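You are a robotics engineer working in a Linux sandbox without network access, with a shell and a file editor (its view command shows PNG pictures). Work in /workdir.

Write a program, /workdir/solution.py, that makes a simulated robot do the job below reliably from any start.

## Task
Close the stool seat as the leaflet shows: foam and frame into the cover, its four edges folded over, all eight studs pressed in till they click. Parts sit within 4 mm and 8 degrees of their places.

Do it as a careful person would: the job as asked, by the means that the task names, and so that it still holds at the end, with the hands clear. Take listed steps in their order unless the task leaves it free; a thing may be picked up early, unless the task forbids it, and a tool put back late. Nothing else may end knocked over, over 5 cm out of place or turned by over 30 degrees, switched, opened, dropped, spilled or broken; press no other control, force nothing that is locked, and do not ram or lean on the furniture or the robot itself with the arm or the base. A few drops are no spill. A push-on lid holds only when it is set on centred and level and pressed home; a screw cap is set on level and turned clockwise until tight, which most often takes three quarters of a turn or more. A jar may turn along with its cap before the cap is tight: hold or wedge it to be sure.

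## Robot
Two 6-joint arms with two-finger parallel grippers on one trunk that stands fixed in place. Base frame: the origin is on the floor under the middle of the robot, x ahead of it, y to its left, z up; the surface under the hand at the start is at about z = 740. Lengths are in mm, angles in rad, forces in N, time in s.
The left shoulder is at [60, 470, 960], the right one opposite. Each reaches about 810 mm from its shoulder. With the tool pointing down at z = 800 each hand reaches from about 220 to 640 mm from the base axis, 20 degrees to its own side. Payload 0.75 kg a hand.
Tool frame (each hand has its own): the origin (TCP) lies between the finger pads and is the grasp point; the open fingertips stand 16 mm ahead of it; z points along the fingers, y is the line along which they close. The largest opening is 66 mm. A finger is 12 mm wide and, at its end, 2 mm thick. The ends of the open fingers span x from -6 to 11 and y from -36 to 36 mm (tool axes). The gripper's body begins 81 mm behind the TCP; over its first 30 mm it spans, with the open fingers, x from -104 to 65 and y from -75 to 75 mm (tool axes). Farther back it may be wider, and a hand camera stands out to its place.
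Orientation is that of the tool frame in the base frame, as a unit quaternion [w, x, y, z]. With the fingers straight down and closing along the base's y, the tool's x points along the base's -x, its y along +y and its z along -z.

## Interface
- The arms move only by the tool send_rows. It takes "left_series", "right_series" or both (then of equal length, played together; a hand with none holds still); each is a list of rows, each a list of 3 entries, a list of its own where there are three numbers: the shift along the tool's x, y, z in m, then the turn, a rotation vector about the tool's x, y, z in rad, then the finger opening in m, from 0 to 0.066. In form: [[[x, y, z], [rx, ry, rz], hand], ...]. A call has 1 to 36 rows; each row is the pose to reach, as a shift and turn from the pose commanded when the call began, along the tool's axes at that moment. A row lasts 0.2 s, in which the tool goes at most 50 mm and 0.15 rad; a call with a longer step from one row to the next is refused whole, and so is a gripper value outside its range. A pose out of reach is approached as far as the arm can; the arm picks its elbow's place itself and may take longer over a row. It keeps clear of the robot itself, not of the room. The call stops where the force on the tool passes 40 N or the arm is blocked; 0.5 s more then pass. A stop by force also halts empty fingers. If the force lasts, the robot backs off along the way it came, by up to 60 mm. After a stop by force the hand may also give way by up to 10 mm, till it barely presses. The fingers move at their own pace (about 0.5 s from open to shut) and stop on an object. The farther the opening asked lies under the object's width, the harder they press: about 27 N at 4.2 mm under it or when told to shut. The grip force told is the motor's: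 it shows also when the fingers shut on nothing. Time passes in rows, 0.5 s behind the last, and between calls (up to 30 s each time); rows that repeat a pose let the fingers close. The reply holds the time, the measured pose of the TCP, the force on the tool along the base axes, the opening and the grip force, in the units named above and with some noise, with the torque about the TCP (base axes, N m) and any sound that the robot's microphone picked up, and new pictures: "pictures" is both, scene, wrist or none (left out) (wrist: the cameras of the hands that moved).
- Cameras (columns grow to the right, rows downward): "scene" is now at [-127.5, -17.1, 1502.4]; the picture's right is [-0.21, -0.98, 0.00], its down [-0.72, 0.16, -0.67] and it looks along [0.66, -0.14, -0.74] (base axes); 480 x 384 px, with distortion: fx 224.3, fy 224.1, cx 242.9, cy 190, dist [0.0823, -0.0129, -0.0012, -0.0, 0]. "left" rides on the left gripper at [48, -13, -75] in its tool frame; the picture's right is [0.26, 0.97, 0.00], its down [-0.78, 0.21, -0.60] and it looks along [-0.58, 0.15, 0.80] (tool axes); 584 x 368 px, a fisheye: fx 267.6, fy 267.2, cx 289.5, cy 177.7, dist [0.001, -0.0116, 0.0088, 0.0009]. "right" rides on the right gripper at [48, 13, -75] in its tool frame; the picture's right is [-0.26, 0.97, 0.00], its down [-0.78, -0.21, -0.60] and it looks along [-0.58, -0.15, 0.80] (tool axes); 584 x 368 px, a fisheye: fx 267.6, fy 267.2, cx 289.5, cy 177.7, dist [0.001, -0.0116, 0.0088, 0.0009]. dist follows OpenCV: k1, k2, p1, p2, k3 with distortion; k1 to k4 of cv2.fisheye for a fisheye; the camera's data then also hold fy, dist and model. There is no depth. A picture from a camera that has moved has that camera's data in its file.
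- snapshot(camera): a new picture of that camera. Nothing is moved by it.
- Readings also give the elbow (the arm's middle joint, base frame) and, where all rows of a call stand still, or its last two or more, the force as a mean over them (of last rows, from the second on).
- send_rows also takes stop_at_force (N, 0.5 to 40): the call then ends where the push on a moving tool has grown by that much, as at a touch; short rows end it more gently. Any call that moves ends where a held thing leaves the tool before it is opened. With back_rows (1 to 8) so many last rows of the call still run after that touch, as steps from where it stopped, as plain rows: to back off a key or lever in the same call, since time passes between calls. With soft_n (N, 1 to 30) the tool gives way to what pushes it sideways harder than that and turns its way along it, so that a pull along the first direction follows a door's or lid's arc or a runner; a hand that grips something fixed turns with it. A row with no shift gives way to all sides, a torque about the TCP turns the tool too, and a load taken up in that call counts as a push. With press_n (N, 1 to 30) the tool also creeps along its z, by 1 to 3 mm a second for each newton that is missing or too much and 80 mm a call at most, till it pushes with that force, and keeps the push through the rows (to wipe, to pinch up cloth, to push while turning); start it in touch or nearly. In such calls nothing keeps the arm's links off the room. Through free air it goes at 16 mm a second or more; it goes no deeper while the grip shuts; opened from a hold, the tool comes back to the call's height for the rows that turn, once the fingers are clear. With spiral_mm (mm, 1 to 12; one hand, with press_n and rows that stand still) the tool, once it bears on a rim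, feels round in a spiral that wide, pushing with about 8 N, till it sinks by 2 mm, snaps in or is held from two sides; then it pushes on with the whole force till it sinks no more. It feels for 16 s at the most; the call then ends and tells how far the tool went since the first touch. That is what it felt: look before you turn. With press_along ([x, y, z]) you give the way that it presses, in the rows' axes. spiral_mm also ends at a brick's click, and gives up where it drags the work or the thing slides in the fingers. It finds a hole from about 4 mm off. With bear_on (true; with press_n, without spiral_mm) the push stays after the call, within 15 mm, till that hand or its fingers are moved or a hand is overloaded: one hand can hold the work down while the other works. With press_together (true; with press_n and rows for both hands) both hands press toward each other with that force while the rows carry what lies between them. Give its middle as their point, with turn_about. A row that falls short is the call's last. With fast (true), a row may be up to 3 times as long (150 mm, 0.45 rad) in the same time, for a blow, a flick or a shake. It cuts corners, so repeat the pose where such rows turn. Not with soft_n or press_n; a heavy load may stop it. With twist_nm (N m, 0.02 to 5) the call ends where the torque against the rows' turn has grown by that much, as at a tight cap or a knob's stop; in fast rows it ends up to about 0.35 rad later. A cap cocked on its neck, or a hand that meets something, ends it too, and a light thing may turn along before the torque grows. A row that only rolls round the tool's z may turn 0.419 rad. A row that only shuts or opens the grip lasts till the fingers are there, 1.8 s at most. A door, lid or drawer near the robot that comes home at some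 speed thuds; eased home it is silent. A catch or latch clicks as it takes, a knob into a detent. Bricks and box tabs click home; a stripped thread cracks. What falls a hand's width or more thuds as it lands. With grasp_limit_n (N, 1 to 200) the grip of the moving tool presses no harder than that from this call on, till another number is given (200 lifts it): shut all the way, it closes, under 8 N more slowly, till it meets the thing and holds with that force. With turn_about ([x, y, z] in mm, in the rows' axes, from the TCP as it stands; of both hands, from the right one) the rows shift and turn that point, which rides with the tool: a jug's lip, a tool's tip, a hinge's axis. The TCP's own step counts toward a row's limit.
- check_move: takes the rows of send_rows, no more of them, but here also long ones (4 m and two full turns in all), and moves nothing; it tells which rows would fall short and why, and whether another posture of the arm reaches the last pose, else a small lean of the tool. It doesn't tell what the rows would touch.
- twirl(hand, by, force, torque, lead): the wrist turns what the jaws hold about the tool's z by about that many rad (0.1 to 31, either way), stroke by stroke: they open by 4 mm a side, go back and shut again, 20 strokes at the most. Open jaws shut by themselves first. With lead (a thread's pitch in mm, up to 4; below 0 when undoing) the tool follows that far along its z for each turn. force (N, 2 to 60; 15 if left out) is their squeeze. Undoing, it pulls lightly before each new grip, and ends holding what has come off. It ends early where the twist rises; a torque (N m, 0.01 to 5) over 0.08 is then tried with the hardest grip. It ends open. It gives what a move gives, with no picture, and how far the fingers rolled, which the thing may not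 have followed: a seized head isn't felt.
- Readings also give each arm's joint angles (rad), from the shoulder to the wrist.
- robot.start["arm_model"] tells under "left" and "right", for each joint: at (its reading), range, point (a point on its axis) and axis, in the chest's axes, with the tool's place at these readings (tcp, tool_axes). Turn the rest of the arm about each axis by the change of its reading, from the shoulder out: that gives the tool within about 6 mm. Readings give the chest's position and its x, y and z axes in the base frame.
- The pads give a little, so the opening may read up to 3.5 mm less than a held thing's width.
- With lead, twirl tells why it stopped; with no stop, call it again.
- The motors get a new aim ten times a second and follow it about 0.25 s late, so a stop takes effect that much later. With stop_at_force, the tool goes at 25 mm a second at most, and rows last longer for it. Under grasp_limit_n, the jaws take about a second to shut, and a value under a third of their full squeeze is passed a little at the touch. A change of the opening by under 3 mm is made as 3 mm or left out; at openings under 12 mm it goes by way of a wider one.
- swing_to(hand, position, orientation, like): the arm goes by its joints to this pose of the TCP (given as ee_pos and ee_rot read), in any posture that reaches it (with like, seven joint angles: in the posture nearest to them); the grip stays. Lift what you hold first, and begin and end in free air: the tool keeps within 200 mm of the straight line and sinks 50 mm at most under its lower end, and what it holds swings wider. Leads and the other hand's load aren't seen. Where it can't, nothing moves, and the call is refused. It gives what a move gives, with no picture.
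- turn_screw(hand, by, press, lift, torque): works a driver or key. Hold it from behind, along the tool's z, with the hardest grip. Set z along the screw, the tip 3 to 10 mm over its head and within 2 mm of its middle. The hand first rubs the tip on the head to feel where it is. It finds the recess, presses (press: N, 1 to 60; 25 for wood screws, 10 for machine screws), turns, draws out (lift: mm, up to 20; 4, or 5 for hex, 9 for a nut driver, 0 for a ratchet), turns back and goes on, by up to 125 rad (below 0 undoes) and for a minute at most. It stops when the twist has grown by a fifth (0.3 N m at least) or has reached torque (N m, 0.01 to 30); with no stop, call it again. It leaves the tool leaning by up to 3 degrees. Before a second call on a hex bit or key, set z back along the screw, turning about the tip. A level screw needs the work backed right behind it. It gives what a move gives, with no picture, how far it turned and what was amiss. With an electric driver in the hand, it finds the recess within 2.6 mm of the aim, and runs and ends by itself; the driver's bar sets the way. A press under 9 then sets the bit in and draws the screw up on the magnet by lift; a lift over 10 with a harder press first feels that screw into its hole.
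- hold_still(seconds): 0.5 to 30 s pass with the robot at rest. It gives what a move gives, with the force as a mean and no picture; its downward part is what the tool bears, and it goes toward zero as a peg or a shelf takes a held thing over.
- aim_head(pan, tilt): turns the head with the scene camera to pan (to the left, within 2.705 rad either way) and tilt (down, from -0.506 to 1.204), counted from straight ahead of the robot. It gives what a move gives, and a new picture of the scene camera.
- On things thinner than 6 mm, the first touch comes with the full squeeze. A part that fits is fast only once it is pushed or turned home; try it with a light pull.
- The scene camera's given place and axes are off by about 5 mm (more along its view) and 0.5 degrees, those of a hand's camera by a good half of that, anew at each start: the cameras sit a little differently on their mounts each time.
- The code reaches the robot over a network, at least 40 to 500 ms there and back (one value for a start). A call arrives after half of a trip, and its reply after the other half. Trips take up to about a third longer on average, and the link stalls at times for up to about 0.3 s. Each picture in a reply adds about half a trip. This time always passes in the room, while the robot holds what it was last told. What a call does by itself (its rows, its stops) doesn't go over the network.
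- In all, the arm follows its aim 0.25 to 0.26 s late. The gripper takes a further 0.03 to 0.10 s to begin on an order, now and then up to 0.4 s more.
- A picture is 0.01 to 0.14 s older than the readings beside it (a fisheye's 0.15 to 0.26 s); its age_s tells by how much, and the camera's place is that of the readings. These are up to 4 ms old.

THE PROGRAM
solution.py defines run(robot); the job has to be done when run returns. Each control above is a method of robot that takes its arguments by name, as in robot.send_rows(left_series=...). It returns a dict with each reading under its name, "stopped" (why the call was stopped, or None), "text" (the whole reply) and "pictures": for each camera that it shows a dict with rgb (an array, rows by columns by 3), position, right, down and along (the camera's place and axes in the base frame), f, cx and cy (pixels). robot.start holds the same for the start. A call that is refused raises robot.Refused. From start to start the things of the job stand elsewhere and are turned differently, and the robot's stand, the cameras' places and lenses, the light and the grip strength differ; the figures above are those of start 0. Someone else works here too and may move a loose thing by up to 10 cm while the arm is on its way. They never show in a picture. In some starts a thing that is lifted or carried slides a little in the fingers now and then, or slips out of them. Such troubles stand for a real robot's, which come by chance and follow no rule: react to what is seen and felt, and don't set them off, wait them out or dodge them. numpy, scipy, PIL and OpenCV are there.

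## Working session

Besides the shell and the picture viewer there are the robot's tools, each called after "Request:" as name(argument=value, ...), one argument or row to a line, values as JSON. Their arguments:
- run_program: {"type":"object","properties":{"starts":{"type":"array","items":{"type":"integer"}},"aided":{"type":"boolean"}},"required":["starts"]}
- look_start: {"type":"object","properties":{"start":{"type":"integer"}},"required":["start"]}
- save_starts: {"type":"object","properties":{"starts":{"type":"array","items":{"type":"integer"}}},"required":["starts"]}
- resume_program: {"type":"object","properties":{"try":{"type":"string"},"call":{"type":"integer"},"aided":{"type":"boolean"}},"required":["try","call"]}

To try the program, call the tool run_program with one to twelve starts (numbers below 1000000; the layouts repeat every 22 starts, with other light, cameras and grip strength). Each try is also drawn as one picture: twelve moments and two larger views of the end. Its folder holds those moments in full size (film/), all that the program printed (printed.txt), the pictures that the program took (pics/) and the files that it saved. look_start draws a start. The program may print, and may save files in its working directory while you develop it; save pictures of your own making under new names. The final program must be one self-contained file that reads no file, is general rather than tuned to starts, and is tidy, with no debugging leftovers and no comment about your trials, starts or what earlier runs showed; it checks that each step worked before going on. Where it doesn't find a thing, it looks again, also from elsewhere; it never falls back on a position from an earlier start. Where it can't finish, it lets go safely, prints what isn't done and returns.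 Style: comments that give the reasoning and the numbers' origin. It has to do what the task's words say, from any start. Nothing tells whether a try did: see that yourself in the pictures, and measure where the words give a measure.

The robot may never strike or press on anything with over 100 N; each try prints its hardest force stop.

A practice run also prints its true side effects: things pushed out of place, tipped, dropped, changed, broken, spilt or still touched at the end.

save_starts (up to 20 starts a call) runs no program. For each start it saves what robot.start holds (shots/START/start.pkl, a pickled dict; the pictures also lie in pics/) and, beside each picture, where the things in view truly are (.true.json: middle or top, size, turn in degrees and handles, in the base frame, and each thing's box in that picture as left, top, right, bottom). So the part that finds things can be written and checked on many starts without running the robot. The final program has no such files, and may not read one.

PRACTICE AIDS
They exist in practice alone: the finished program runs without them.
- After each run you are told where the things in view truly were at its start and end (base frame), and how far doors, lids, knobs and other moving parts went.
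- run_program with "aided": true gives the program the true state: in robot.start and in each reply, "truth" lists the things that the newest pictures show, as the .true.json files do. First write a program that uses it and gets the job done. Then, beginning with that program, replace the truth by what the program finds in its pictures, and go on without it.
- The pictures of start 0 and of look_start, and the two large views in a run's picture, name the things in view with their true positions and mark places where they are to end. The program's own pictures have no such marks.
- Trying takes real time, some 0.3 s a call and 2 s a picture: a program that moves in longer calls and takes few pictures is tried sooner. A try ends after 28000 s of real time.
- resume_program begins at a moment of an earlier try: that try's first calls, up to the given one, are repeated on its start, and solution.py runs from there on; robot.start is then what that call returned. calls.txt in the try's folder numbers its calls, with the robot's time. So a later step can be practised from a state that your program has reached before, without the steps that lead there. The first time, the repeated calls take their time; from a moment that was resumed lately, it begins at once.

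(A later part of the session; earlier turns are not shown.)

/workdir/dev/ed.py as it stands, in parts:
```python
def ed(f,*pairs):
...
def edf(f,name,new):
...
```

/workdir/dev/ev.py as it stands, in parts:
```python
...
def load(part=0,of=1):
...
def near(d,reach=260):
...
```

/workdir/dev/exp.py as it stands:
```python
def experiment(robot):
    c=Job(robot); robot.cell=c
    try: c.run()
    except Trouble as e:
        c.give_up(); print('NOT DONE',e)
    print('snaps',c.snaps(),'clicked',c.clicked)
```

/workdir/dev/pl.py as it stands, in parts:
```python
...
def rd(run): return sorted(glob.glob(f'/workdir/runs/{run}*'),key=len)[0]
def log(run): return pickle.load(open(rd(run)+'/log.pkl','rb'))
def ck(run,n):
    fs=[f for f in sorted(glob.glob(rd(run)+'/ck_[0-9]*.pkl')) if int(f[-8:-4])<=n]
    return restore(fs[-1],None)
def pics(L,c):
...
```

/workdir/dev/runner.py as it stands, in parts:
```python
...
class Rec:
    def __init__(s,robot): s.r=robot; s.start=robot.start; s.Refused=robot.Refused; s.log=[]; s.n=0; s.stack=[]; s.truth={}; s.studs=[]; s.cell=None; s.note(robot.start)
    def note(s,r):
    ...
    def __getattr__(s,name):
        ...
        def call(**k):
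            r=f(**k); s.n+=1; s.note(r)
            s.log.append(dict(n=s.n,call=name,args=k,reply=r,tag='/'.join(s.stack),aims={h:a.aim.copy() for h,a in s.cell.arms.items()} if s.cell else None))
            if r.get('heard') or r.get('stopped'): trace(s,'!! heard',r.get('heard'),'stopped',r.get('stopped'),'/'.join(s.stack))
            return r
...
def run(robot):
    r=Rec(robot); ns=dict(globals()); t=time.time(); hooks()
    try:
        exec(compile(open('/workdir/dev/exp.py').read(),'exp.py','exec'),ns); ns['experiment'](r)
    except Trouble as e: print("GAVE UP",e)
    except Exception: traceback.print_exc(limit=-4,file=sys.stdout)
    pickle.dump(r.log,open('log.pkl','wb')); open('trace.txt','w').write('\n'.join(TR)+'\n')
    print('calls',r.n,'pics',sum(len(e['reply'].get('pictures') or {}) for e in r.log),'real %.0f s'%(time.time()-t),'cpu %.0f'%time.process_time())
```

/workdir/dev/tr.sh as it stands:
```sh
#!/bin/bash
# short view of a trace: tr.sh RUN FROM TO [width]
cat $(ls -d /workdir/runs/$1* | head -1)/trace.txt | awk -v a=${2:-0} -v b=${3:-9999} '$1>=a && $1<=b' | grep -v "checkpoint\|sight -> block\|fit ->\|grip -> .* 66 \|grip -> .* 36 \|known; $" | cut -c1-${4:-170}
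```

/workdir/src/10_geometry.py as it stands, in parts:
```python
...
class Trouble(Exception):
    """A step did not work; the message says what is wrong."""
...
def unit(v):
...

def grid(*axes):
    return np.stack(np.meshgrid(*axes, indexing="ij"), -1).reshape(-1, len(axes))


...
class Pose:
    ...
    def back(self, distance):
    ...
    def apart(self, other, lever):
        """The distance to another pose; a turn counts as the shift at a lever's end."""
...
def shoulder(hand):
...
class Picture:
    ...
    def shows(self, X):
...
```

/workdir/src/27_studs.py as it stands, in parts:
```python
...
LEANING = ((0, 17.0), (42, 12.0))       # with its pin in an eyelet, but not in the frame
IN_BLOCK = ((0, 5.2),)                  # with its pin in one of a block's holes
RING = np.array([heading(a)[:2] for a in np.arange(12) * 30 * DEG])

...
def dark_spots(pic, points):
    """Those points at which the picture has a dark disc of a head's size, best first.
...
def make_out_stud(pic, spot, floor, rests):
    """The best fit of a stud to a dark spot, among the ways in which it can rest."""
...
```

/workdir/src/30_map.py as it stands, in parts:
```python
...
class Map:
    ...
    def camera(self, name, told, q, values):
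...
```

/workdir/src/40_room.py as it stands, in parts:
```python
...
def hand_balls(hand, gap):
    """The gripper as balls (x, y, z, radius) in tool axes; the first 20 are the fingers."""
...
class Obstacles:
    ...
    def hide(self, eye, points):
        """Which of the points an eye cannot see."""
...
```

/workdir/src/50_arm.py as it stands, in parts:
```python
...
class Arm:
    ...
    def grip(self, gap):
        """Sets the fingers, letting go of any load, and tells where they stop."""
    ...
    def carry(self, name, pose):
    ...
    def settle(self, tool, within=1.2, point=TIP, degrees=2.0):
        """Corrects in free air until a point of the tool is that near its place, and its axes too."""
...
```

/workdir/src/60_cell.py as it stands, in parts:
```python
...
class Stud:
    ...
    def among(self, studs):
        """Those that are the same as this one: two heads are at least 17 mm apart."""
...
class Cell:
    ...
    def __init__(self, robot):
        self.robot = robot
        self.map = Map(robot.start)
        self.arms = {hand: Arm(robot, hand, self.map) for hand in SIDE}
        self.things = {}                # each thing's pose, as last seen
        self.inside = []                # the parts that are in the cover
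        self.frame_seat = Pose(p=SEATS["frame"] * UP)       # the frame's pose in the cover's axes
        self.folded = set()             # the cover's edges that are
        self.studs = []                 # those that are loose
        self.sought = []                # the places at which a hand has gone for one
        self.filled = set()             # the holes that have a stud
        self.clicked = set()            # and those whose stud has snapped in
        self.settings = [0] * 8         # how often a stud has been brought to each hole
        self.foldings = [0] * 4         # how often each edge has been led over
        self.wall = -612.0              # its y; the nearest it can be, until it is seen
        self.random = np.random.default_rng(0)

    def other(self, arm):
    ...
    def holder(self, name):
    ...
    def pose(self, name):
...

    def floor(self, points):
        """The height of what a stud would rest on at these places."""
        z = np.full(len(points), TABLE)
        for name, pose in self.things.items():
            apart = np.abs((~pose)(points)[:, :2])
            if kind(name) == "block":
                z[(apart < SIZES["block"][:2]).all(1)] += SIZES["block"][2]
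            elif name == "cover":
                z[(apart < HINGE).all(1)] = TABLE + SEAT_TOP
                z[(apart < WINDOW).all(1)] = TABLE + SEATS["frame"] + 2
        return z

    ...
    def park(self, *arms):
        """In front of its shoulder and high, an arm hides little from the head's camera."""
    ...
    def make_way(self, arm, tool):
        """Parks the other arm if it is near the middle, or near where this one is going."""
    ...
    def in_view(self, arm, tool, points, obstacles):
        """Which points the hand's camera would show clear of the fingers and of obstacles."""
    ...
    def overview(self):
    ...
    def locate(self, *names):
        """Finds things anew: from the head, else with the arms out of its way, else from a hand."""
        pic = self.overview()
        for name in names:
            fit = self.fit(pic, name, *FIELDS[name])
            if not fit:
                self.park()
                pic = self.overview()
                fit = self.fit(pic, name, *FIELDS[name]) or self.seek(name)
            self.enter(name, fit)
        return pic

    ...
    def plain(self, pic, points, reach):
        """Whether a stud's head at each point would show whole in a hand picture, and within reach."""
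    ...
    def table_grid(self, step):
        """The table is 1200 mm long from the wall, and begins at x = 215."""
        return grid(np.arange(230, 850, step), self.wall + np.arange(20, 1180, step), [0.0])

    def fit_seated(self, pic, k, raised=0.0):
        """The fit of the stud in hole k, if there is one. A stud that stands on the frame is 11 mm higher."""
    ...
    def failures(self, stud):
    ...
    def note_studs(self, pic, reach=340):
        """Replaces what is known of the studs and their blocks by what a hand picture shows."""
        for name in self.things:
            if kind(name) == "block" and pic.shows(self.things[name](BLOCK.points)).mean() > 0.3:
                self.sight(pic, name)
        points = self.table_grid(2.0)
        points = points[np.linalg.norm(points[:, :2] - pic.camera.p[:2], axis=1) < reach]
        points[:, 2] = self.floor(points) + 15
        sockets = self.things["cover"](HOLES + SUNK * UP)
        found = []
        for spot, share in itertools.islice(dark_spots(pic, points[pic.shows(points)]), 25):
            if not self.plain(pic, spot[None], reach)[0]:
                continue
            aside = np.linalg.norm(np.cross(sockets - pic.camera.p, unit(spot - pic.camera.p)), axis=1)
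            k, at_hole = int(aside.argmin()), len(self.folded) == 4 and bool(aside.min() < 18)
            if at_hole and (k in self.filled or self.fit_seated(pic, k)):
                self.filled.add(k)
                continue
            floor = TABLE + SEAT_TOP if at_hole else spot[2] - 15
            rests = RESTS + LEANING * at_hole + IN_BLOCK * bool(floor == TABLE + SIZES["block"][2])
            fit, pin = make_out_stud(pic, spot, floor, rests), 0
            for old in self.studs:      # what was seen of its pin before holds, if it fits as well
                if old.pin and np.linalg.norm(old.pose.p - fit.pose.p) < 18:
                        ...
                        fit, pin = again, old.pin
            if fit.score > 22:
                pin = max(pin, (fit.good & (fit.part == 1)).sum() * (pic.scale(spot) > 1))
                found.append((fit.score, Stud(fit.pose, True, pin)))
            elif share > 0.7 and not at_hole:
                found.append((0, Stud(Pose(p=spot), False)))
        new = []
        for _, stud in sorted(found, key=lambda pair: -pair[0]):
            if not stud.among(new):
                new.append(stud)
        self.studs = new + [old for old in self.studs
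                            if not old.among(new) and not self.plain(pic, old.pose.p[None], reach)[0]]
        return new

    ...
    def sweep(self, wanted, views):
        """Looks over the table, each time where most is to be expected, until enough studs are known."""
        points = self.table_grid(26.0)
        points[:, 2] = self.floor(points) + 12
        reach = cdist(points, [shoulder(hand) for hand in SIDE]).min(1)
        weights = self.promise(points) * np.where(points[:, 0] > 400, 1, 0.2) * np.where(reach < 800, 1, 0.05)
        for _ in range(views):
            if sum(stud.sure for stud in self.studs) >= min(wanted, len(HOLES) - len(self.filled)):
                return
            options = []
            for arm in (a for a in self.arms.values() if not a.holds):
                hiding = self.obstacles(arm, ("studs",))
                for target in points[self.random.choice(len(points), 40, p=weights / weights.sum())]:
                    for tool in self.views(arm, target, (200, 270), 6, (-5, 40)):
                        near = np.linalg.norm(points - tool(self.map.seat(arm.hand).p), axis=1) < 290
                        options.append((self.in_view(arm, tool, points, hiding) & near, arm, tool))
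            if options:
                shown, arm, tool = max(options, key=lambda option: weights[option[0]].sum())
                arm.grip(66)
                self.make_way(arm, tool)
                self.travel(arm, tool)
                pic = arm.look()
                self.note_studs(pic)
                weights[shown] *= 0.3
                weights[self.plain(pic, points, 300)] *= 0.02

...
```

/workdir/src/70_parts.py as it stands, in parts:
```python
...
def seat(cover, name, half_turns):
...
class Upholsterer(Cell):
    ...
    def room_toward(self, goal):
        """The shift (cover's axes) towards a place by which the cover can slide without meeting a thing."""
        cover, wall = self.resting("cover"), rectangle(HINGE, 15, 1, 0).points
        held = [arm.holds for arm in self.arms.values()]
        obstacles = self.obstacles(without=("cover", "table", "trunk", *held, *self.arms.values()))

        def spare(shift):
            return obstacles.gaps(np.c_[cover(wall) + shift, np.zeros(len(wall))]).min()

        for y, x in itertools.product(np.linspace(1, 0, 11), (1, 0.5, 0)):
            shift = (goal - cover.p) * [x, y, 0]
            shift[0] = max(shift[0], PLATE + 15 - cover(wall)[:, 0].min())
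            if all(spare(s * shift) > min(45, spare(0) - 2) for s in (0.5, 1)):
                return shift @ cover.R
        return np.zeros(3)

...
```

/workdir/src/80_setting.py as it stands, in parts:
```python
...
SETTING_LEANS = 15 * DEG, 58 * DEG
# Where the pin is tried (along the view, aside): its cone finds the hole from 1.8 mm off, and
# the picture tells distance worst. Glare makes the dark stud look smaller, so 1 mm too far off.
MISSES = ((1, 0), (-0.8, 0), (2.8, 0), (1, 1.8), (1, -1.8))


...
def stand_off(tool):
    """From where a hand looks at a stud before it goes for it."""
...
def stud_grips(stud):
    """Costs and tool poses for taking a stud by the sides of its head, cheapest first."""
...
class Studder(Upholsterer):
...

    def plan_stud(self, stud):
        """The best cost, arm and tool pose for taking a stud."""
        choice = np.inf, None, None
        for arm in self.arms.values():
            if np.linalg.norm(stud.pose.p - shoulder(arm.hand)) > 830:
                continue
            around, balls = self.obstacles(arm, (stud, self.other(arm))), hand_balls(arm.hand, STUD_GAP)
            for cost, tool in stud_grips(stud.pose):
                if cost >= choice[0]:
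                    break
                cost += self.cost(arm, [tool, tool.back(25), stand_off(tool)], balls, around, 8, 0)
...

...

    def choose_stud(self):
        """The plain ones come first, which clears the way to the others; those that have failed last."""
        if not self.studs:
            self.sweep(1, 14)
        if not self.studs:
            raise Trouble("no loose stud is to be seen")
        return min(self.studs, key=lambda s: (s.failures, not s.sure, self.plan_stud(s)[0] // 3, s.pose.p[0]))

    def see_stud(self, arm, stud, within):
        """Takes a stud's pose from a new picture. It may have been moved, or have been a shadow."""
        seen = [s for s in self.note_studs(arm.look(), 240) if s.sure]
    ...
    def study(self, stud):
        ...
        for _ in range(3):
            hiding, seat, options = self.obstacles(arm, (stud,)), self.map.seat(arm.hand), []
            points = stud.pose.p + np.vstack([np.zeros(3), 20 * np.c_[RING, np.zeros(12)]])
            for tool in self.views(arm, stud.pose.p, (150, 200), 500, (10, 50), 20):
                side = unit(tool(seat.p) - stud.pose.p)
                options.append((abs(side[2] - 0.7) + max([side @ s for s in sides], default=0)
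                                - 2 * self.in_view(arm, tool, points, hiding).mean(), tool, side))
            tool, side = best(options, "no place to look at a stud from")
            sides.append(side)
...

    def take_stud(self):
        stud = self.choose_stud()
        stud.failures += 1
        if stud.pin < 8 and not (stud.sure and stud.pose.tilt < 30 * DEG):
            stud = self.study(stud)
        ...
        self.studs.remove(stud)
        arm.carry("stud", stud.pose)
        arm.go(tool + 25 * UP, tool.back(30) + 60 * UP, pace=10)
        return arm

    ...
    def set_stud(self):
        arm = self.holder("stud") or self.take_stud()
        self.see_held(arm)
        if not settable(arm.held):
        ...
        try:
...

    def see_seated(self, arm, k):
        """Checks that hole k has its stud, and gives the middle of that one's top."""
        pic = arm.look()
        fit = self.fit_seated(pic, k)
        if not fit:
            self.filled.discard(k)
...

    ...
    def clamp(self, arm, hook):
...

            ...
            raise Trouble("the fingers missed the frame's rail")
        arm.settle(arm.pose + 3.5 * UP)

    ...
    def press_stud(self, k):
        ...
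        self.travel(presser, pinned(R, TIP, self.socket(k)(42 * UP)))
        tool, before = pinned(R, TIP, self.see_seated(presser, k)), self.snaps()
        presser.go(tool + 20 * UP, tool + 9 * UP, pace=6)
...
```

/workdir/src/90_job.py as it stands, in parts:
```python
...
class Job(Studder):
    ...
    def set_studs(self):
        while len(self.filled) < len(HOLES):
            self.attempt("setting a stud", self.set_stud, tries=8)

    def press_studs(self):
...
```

View /workdir/view/a.png

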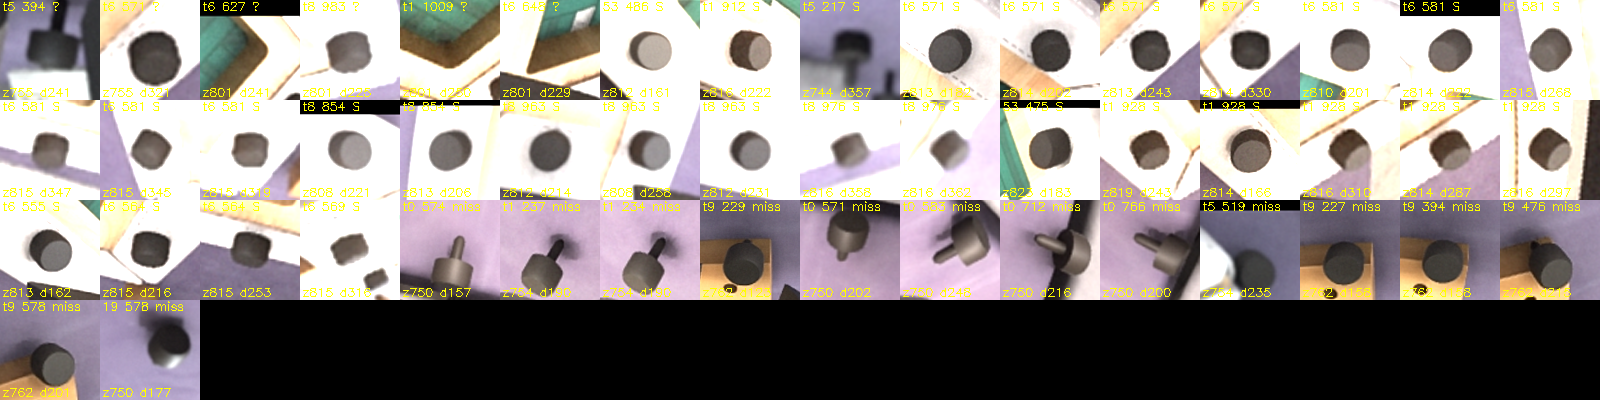

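```bash
cd /workdir/dev; cat > t6.py <<'E'
from ev import *
for d in load():
    if (d['run'][-2:],d['n']) not in (('t9',229),('t9',394),('t9',476),('t0',574),('t0',571),('t0',712),('t1',237)): continue
    p=d['pic']; c=d['cell']; c.sought=[]; new=c.note_studs(p)
    print(d['run'],d['n'],[P(s.pose) for s in new],near(d,250),[P(c.things[n]) for n in c.things if 'block' in n])
    points=c.table_grid(2.0); x=near(d,250)[0][0]; points=points[np.linalg.norm(points[:,:2]-x[:2],axis=1)<45]; points[:,2]=c.floor(points)+15
    for spot,share in dark_spots(p,points[p.shows(points)]):
        print('   ',spot,share,c.plain(p,spot[None],340),[ (P(f.pose),round(f.score)) for f in (make_out_stud(p,spot,spot[2]-15,[r]) for r in RESTS+IN_BLOCK)])
E
python3 t6.py
```

```text
055_start0 571 [] [(array([441., 461., 750.]), 92)] ['(590.2 207.1 737.8 y89.5 t0.2)', '(588.6 -455.0 733.1 y86.2 t0.0)']
055_start0 574 [] [(array([441., 461., 750.]), 92)] ['(590.5 206.4 737.6 y89.5 t0.2)', '(590.1 -455.8 732.8 y87.7 t0.0)']
055_start0 712 [] [(array([441., 461., 750.]), 92)] ['(593.3 203.2 737.1 y89.9 t0.1)', '(594.0 -456.0 744.6 y89.4 t0.0)']
055_start1 237 ['(646.3 131.6 762.6 y155.6 t0.6)'] [(array([640., 139., 754.]), 0), (array([610.,   6., 754.]), 0)] ['(604.8 292.1 740.4 y89.0 t0.3)', '(592.3 -359.0 745.8 y88.7 t1.3)']
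    [652. 128. 755.] 0.9903073 [ True] [('(646.3 131.6 762.6 y155.6 t0.6)', 43), ('(650.1 129.9 759.6 y-24.6 t65.2)', 8), ('(649.0 130.4 760.3 y155.6 t92.8)', 14), ('(649.2 130.3 759.7 y-24.4 t175.5)', -3), ('(649.5 130.2 759.8 y155.6 t0.4)', 3)]
056_start9 229 ['(726.8 306.7 761.4 y171.3 t1.0)'] [(array([572., 327., 762.]), 3)] ['(598.5 247.0 740.0 y88.9 t0.7)', '(594.0 -414.1 742.2 y89.5 t0.5)']
    [580. 322. 755.] 0.43486536 [False] [('(577.2 323.5 760.7 y167.0 t1.4)', -6), ('(582.3 319.8 751.5 y-88.0 t61.0)', -8), ('(583.3 322.3 753.9 y128.0 t91.5)', 5), ('(583.0 321.8 754.1 y-13.0 t175.6)', -11), ('(587.3 320.5 746.1 y167.0 t3.4)', -7)]
056_start9 394 ['(728.2 306.5 760.2 y174.7 t1.4)'] [(array([572., 327., 762.]), 3)] ['(598.6 247.0 738.9 y89.5 t0.2)', '(595.2 -412.7 742.7 y89.4 t0.2)']
056_start9 476 [] [(array([572., 327., 762.]), 3)] ['(599.2 246.5 739.3 y89.5 t0.2)', '(595.2 -412.7 742.7 y89.4 t0.2)']
```

```bash
cd /workdir/dev; python3 - <<'E'
from ed import *
ed('27','''IN_BLOCK = ((0, 5.2),)                  # with its pin in one of a block's holes
''','''ON_BLOCK = ((0, 5.2),)                  # with its head on a block, and its pin in a hole or over the edge
''')
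ed('60','IN_BLOCK','ON_BLOCK',
'''    def floor(self, points):
        """The height of what a stud would rest on at these places."""
''','''    def floor(self, points, margin=0):
        """The height of what a stud would rest on at these places, with the blocks grown by a margin."""
''',
'''z[(apart < SIZES["block"][:2]).all(1)]''','''z[(apart - margin < SIZES["block"][:2]).all(1)]''',
'''        return grid(np.arange(230, 850, step), self.wall + np.arange(20, 1180, step), [0.0])
''','''        return grid(np.arange(215, 850, step), self.wall + np.arange(10, 1200, step), [0.0])
''',
'''        points[:, 2] = self.floor(points) + 15
        sockets''','''        low, high = (self.floor(points, margin) for margin in (0, 20))
        points = np.vstack([points + np.outer(low + 15, UP), (points + np.outer(high + 15, UP))[high > low]])
        sockets''',
'''            aside = np.linalg.norm(np.cross(sockets - pic.camera.p, unit(spot - pic.camera.p)), axis=1)
''','''            aside = off_ray(sockets, pic.camera.p, spot)
''',
'''            if not stud.among(new):
                new.append(stud)
''','''            if all(off_ray(other.pose.p, pic.camera.p, stud.pose.p) > 11 for other in new):
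                new.append(stud)
''',
'''        self.park()
        pic = self.overview()
        points = cells''','''        self.park()
        pic = self.locate("cover")
        points = cells''',
'''        self.filled = set()  ''','''        self.tried = []                 # the tool poses with which it was to be taken
        self.filled = set()  ''')
ed('10','''def grid(*axes):''','''def off_ray(points, eye, target):
    return np.linalg.norm(np.cross(points - eye, unit(target - eye)), axis=-1)


def grid(*axes):''')
edf('80','plan_stud','''
    def view_cost(self, arm, tool, stud, obstacles):
        """How badly the hand's camera would show a stud: partly hidden, or merging with another."""
        eye = tool(self.map.seat(arm.hand).p)
        points = stud.pose.p + 12 * np.c_[RING, np.zeros(12)]
        merging = any(off_ray(other.pose.p, eye, stud.pose.p) < 21 for other in self.studs if other is not stud)
        return 8 * obstacles.hide(eye, points).mean() + 3 * merging

    def plan_stud(self, stud):
        """The best cost, arm and tool pose for taking a stud. Grips that have failed count as worse."""
        choice = np.inf, None, None
        for arm in self.arms.values():
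            if np.linalg.norm(stud.pose.p - shoulder(arm.hand)) > 830:
                continue
            around, balls = self.obstacles(arm, (stud, self.other(arm))), hand_balls(arm.hand, STUD_GAP)
            for cost, tool in stud_grips(stud.pose):
                if cost >= choice[0]:
                    break
                cost += self.cost(arm, [tool, tool.back(25), stand_off(tool)], balls, around, 8, 0)
                if cost < choice[0]:
                    cost += self.view_cost(arm, stand_off(tool), stud, around)
                    cost += 2 * sum(max(1 - tool.apart(old, 40) / 45, 0) for old in self.tried)
                if cost < choice[0]:
                    choice = cost, arm, tool
        return choice
''')
edf('80','choose_stud','''
    def choose_stud(self):
        """The plain ones come first, which clears the way to the others; those that have failed last."""
        self.studs = [stud for stud in self.studs if stud.sure or self.failures(stud) < 2]
        if not self.studs:
            self.sweep(1, 14)
        if not self.studs:
            raise Trouble("no loose stud is to be seen")
        return min(self.studs, key=lambda s: (self.failures(s), not s.sure, self.plan_stud(s)[0] // 3, s.pose.p[0]))
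''')
ed('80','''            hiding, seat, options = self.obstacles(arm, (stud,)), self.map.seat(arm.hand), []
            points = stud.pose.p + np.vstack([np.zeros(3), 20 * np.c_[RING, np.zeros(12)]])
''','''            hiding, seat, options = self.obstacles(arm, (stud,)), self.map.seat(arm.hand), []
''',
'''                                - 2 * self.in_view(arm, tool, points, hiding).mean(), tool, side))
''','''                                + self.view_cost(arm, tool, stud, hiding) / 2, tool, side))
''',
'''        stud.failures += 1
''','''        self.sought.append(stud.pose.p)
''',
'''            self.make_way(arm, tool)
            arm.grip(STUD_GAP)
''','''            self.tried.append(tool)
            self.make_way(arm, tool)
            arm.grip(STUD_GAP)
''',
'''        arm.carry("stud", stud.pose)
''','''        self.tried.pop()
        self.sought.pop()
        arm.carry("stud", stud.pose)
''',
'''        arm = self.holder("stud") or self.take_stud()
''','''        if len(self.filled) == len(HOLES):      # the one that was missed has shown up in its hole
            return
        arm = self.holder("stud") or self.take_stud()
''',
'''    def see_seated(self, arm, k):''','''    def see_seated(self, arm, k, raised=0.0):''',
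'''        fit = self.fit_seated(pic, k)
''','''        fit = self.fit_seated(pic, k, raised)
''',
'''self.see_seated(presser, k))''','''self.see_seated(presser, k, RAISED if hook else 0))''',
'''        arm.settle(arm.pose + 3.5 * UP)''','''        arm.settle(arm.pose + 3.5 * UP)''',
'''MISSES = (''','''RAISED = 5.0                    # how much higher a stud looks while the frame is held up beside it
MISSES = (''')
ed('80','''# Where the pin is tried (along the view, aside): its cone finds the hole from 1.8 mm off, and
# the picture tells distance worst. Glare makes the dark stud look smaller, so 1 mm too far off.
RAISED = 5.0                    # how much higher a stud looks while the frame is held up beside it
''','''RAISED = 5.0                    # how much higher a stud stands while the frame is held up beside it
# Where the pin is tried (along the view, aside): its cone finds the hole from 1.8 mm off, and
# the picture tells distance worst. Glare makes the dark stud look smaller, so 1 mm too far off.
''')
ed('70','''        obstacles = self.obstacles(without=("cover", "table", "trunk", *held, *self.arms.values()))
''','''        aboard = [stud for stud in self.studs if stud.pose.p[2] > TABLE + RIM - 5]
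        obstacles = self.obstacles(without=("cover", "table", "trunk", *held, *aboard, *self.arms.values()))
''')
ed('90','''self.set_stud, tries=8)
''','''self.set_stud, tries=12)
        self.studs = []
''')
E
sed -i 's/if not hasattr(cell,.settings.): cell.settings=\[0\]\*8/for k in "sought","tried":\n        if not hasattr(cell,k): setattr(cell,k,[])/' runner.py
sed -i 's/IN_BLOCK/ON_BLOCK/' t6.py; python3 t6.py | grep -v "^    "; grep -n "socket(k).p, 10.5" ../src/*; ./tr.sh 056_start9 150 175; grep -c "calibrate right" ../runs/056*/trace.txt; grep -c "calibrate left" ../runs/056*/trace.txt
```

```text
055_start0 571 ['(437.8 471.1 746.5 y-87.8 t91.5)'] [(array([441., 461., 750.]), 92)] ['(590.2 207.1 737.8 y89.5 t0.2)', '(588.6 -455.0 733.1 y86.2 t0.0)']
055_start0 574 [] [(array([441., 461., 750.]), 92)] ['(590.5 206.4 737.6 y89.5 t0.2)', '(590.1 -455.8 732.8 y87.7 t0.0)']
055_start0 712 ['(438.0 474.2 746.7 y-85.0 t90.6)'] [(array([441., 461., 750.]), 92)] ['(593.3 203.2 737.1 y89.9 t0.1)', '(594.0 -456.0 744.6 y89.4 t0.0)']
055_start1 237 ['(646.3 131.6 762.6 y155.8 t0.6)'] [(array([640., 139., 754.]), 0), (array([610.,   6., 754.]), 0)] ['(604.8 292.1 740.4 y89.0 t0.3)', '(592.3 -359.0 745.8 y88.7 t1.3)']
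056_start9 229 ['(727.2 306.7 761.3 y171.3 t1.0)', '(576.0 323.8 768.4 y167.8 t1.0)'] [(array([572., 327., 762.]), 3)] ['(598.5 247.0 740.0 y88.9 t0.7)', '(594.0 -414.1 742.2 y89.5 t0.5)']
056_start9 394 ['(728.7 306.5 759.9 y174.7 t1.4)', '(575.4 324.1 768.3 y177.9 t1.2)'] [(array([572., 327., 762.]), 3)] ['(598.6 247.0 738.9 y89.5 t0.2)', '(595.2 -412.7 742.7 y89.4 t0.2)']
056_start9 476 ['(576.0 323.6 768.5 y-153.3 t2.1)'] [(array([572., 327., 762.]), 3)] ['(599.2 246.5 739.3 y89.5 t0.2)', '(595.2 -412.7 742.7 y89.4 t0.2)']
../src/60_cell.py:98:            balls += [np.r_[self.socket(k).p, 10.5] for k in self.filled]
 150     sight -> cover n242/374 s0.93 (400.3 1.9 741.1 y89.4 t0.5)T(397 3 764 y-90 t0)
 150   inspect -> set() seat(1.8 0.0 44.0 y0.0 t0.0)T(397 4 794 y90 t0)T(399 2 764 y-91 t0)[('left ', 132.4), ('right', 132.4), ('front', 132.4), ('back ', 132.4)]
 151   grip -> right 0 0.0 at [411.28 -86.7  981.93] F[-2.5 -3.7  1. ]
 157   !! heard thud stopped None fold
 161     sight -> cover n230/383 s0.92 (399.3 1.4 740.8 y89.5 t0.2)T(398 3 764 y-90 t0)
 161   inspect -> set() seat(1.4 0.0 44.0 y-0.0 t0.0)T(398 4 794 y90 t0)T(399 2 764 y-91 t0)[('left ', 132.5), ('right', 132.5), ('front', -0.0), ('back ', 132.5)]
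 161 TROUBLE in fold the edge has not stayed down
 161 recover
 165   locate -> cover(399.1 0.7 740.4 y89.3 t0.0)T(398 3 764 y-90 t0)
 165 fold 1
 165   draw_cover [403.   0. 740.]
 167     sight -> cover n197/374 s0.82 (399.4 1.6 740.8 y89.4 t0.1)T(398 3 764 y-90 t0)
 167   inspect -> {1} seat(1.5 -0.1 44.0 y-0.0 t0.0)T(398 4 794 y90 t0)T(399 2 764 y-91 t0)[('left ', 132.5), ('right', 132.5), ('front', -0.0), ('back ', 132.5)]
 167 fold 3
 167   draw_cover [364.   0. 740.]
 170     sight -> cover n201/383 s0.91 (399.5 -0.1 739.8 y89.3 t0.1)T(398 3 764 y-90 t0)
../runs/056_start1/trace.txt:1
../runs/056_start19/trace.txt:1
../runs/056_start5/trace.txt:1
../runs/056_start6/trace.txt:1
../runs/056_start8/trace.txt:1
../runs/056_start9/trace.txt:1
../runs/056_start1/trace.txt:1
../runs/056_start19/trace.txt:1
../runs/056_start5/trace.txt:1
../runs/056_start6/trace.txt:1
../runs/056_start8/trace.txt:1
../runs/056_start9/trace.txt:1
```

```bash
cd /workdir/dev; tail -qn1 ../runs/056*/printed.txt; du -sh ../runs; df -h /workdir | tail -1; python3 - <<'E'
s=open('runner.py').read()
s=s.replace("s.log=[]; s.n=0;","s.log=open('log.pkl','wb'); s.pics=0; s.n=0;")
s=s.replace("s.log.append(dict(n=s.n,call=name,args=k,reply=r,tag='/'.join(s.stack),aims={h:a.aim.copy() for h,a in s.cell.arms.items()} if s.cell else None))","pickle.dump(dict(n=s.n,call=name,args=k,reply=r,tag='/'.join(s.stack),aims={h:a.aim.copy() for h,a in s.cell.arms.items()} if s.cell else None),s.log); s.pics+=len(r.get('pictures') or {})")
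s=s.replace("pickle.dump(r.log,open('log.pkl','wb'));","r.log.close();").replace("sum(len(e['reply'].get('pictures') or {}) for e in r.log)","r.pics")
open('runner.py','w').write(s)
s=open('pl.py').read()
s=s.replace("def log(run): return pickle.load(open(rd(run)+'/log.pkl','rb'))","""def log(run):
    f=open(rd(run)+'/log.pkl','rb'); L=[]
    while f.peek(1): L.append(pickle.load(f))
    return L[0] if isinstance(L[0],list) else L""")
open('pl.py','w').write(s)
E
cat > build.py <<'E'
# concatenates src/*.py into one file
import glob,sys
parts=[open(f).read().strip('\n') for f in sorted(glob.glob('/workdir/src/*.py'))]
s='\n\n\n'.join(parts)+'\n'
s=''.join(l for l in s.splitlines(True) if 'self.dbg' not in l)
open(sys.argv[1] if len(sys.argv)>1 else '/workdir/solution.py','w').write(s); print(s.count('\n'),'lines')
E
cp ../solution.py stub.py; cat stub.py; python3 build.py /tmp/sol.py; python3 -m pyflakes /tmp/sol.py
```

```text
calls 1136 pics 340 real 2293 s cpu 160
calls 619 pics 144 real 1233 s cpu 67
calls 653 pics 168 real 1244 s cpu 85
calls 685 pics 169 real 1366 s cpu 84
calls 1124 pics 264 real 2472 s cpu 127
calls 614 pics 165 real 1235 s cpu 85
2.7G	../runs
/dev/vda        252G  4.6G   77G   6% /
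import sys; sys.path.insert(0,'/workdir/dev')
from runner import run
2227 lines
python3.13: No module named pyflakes
```

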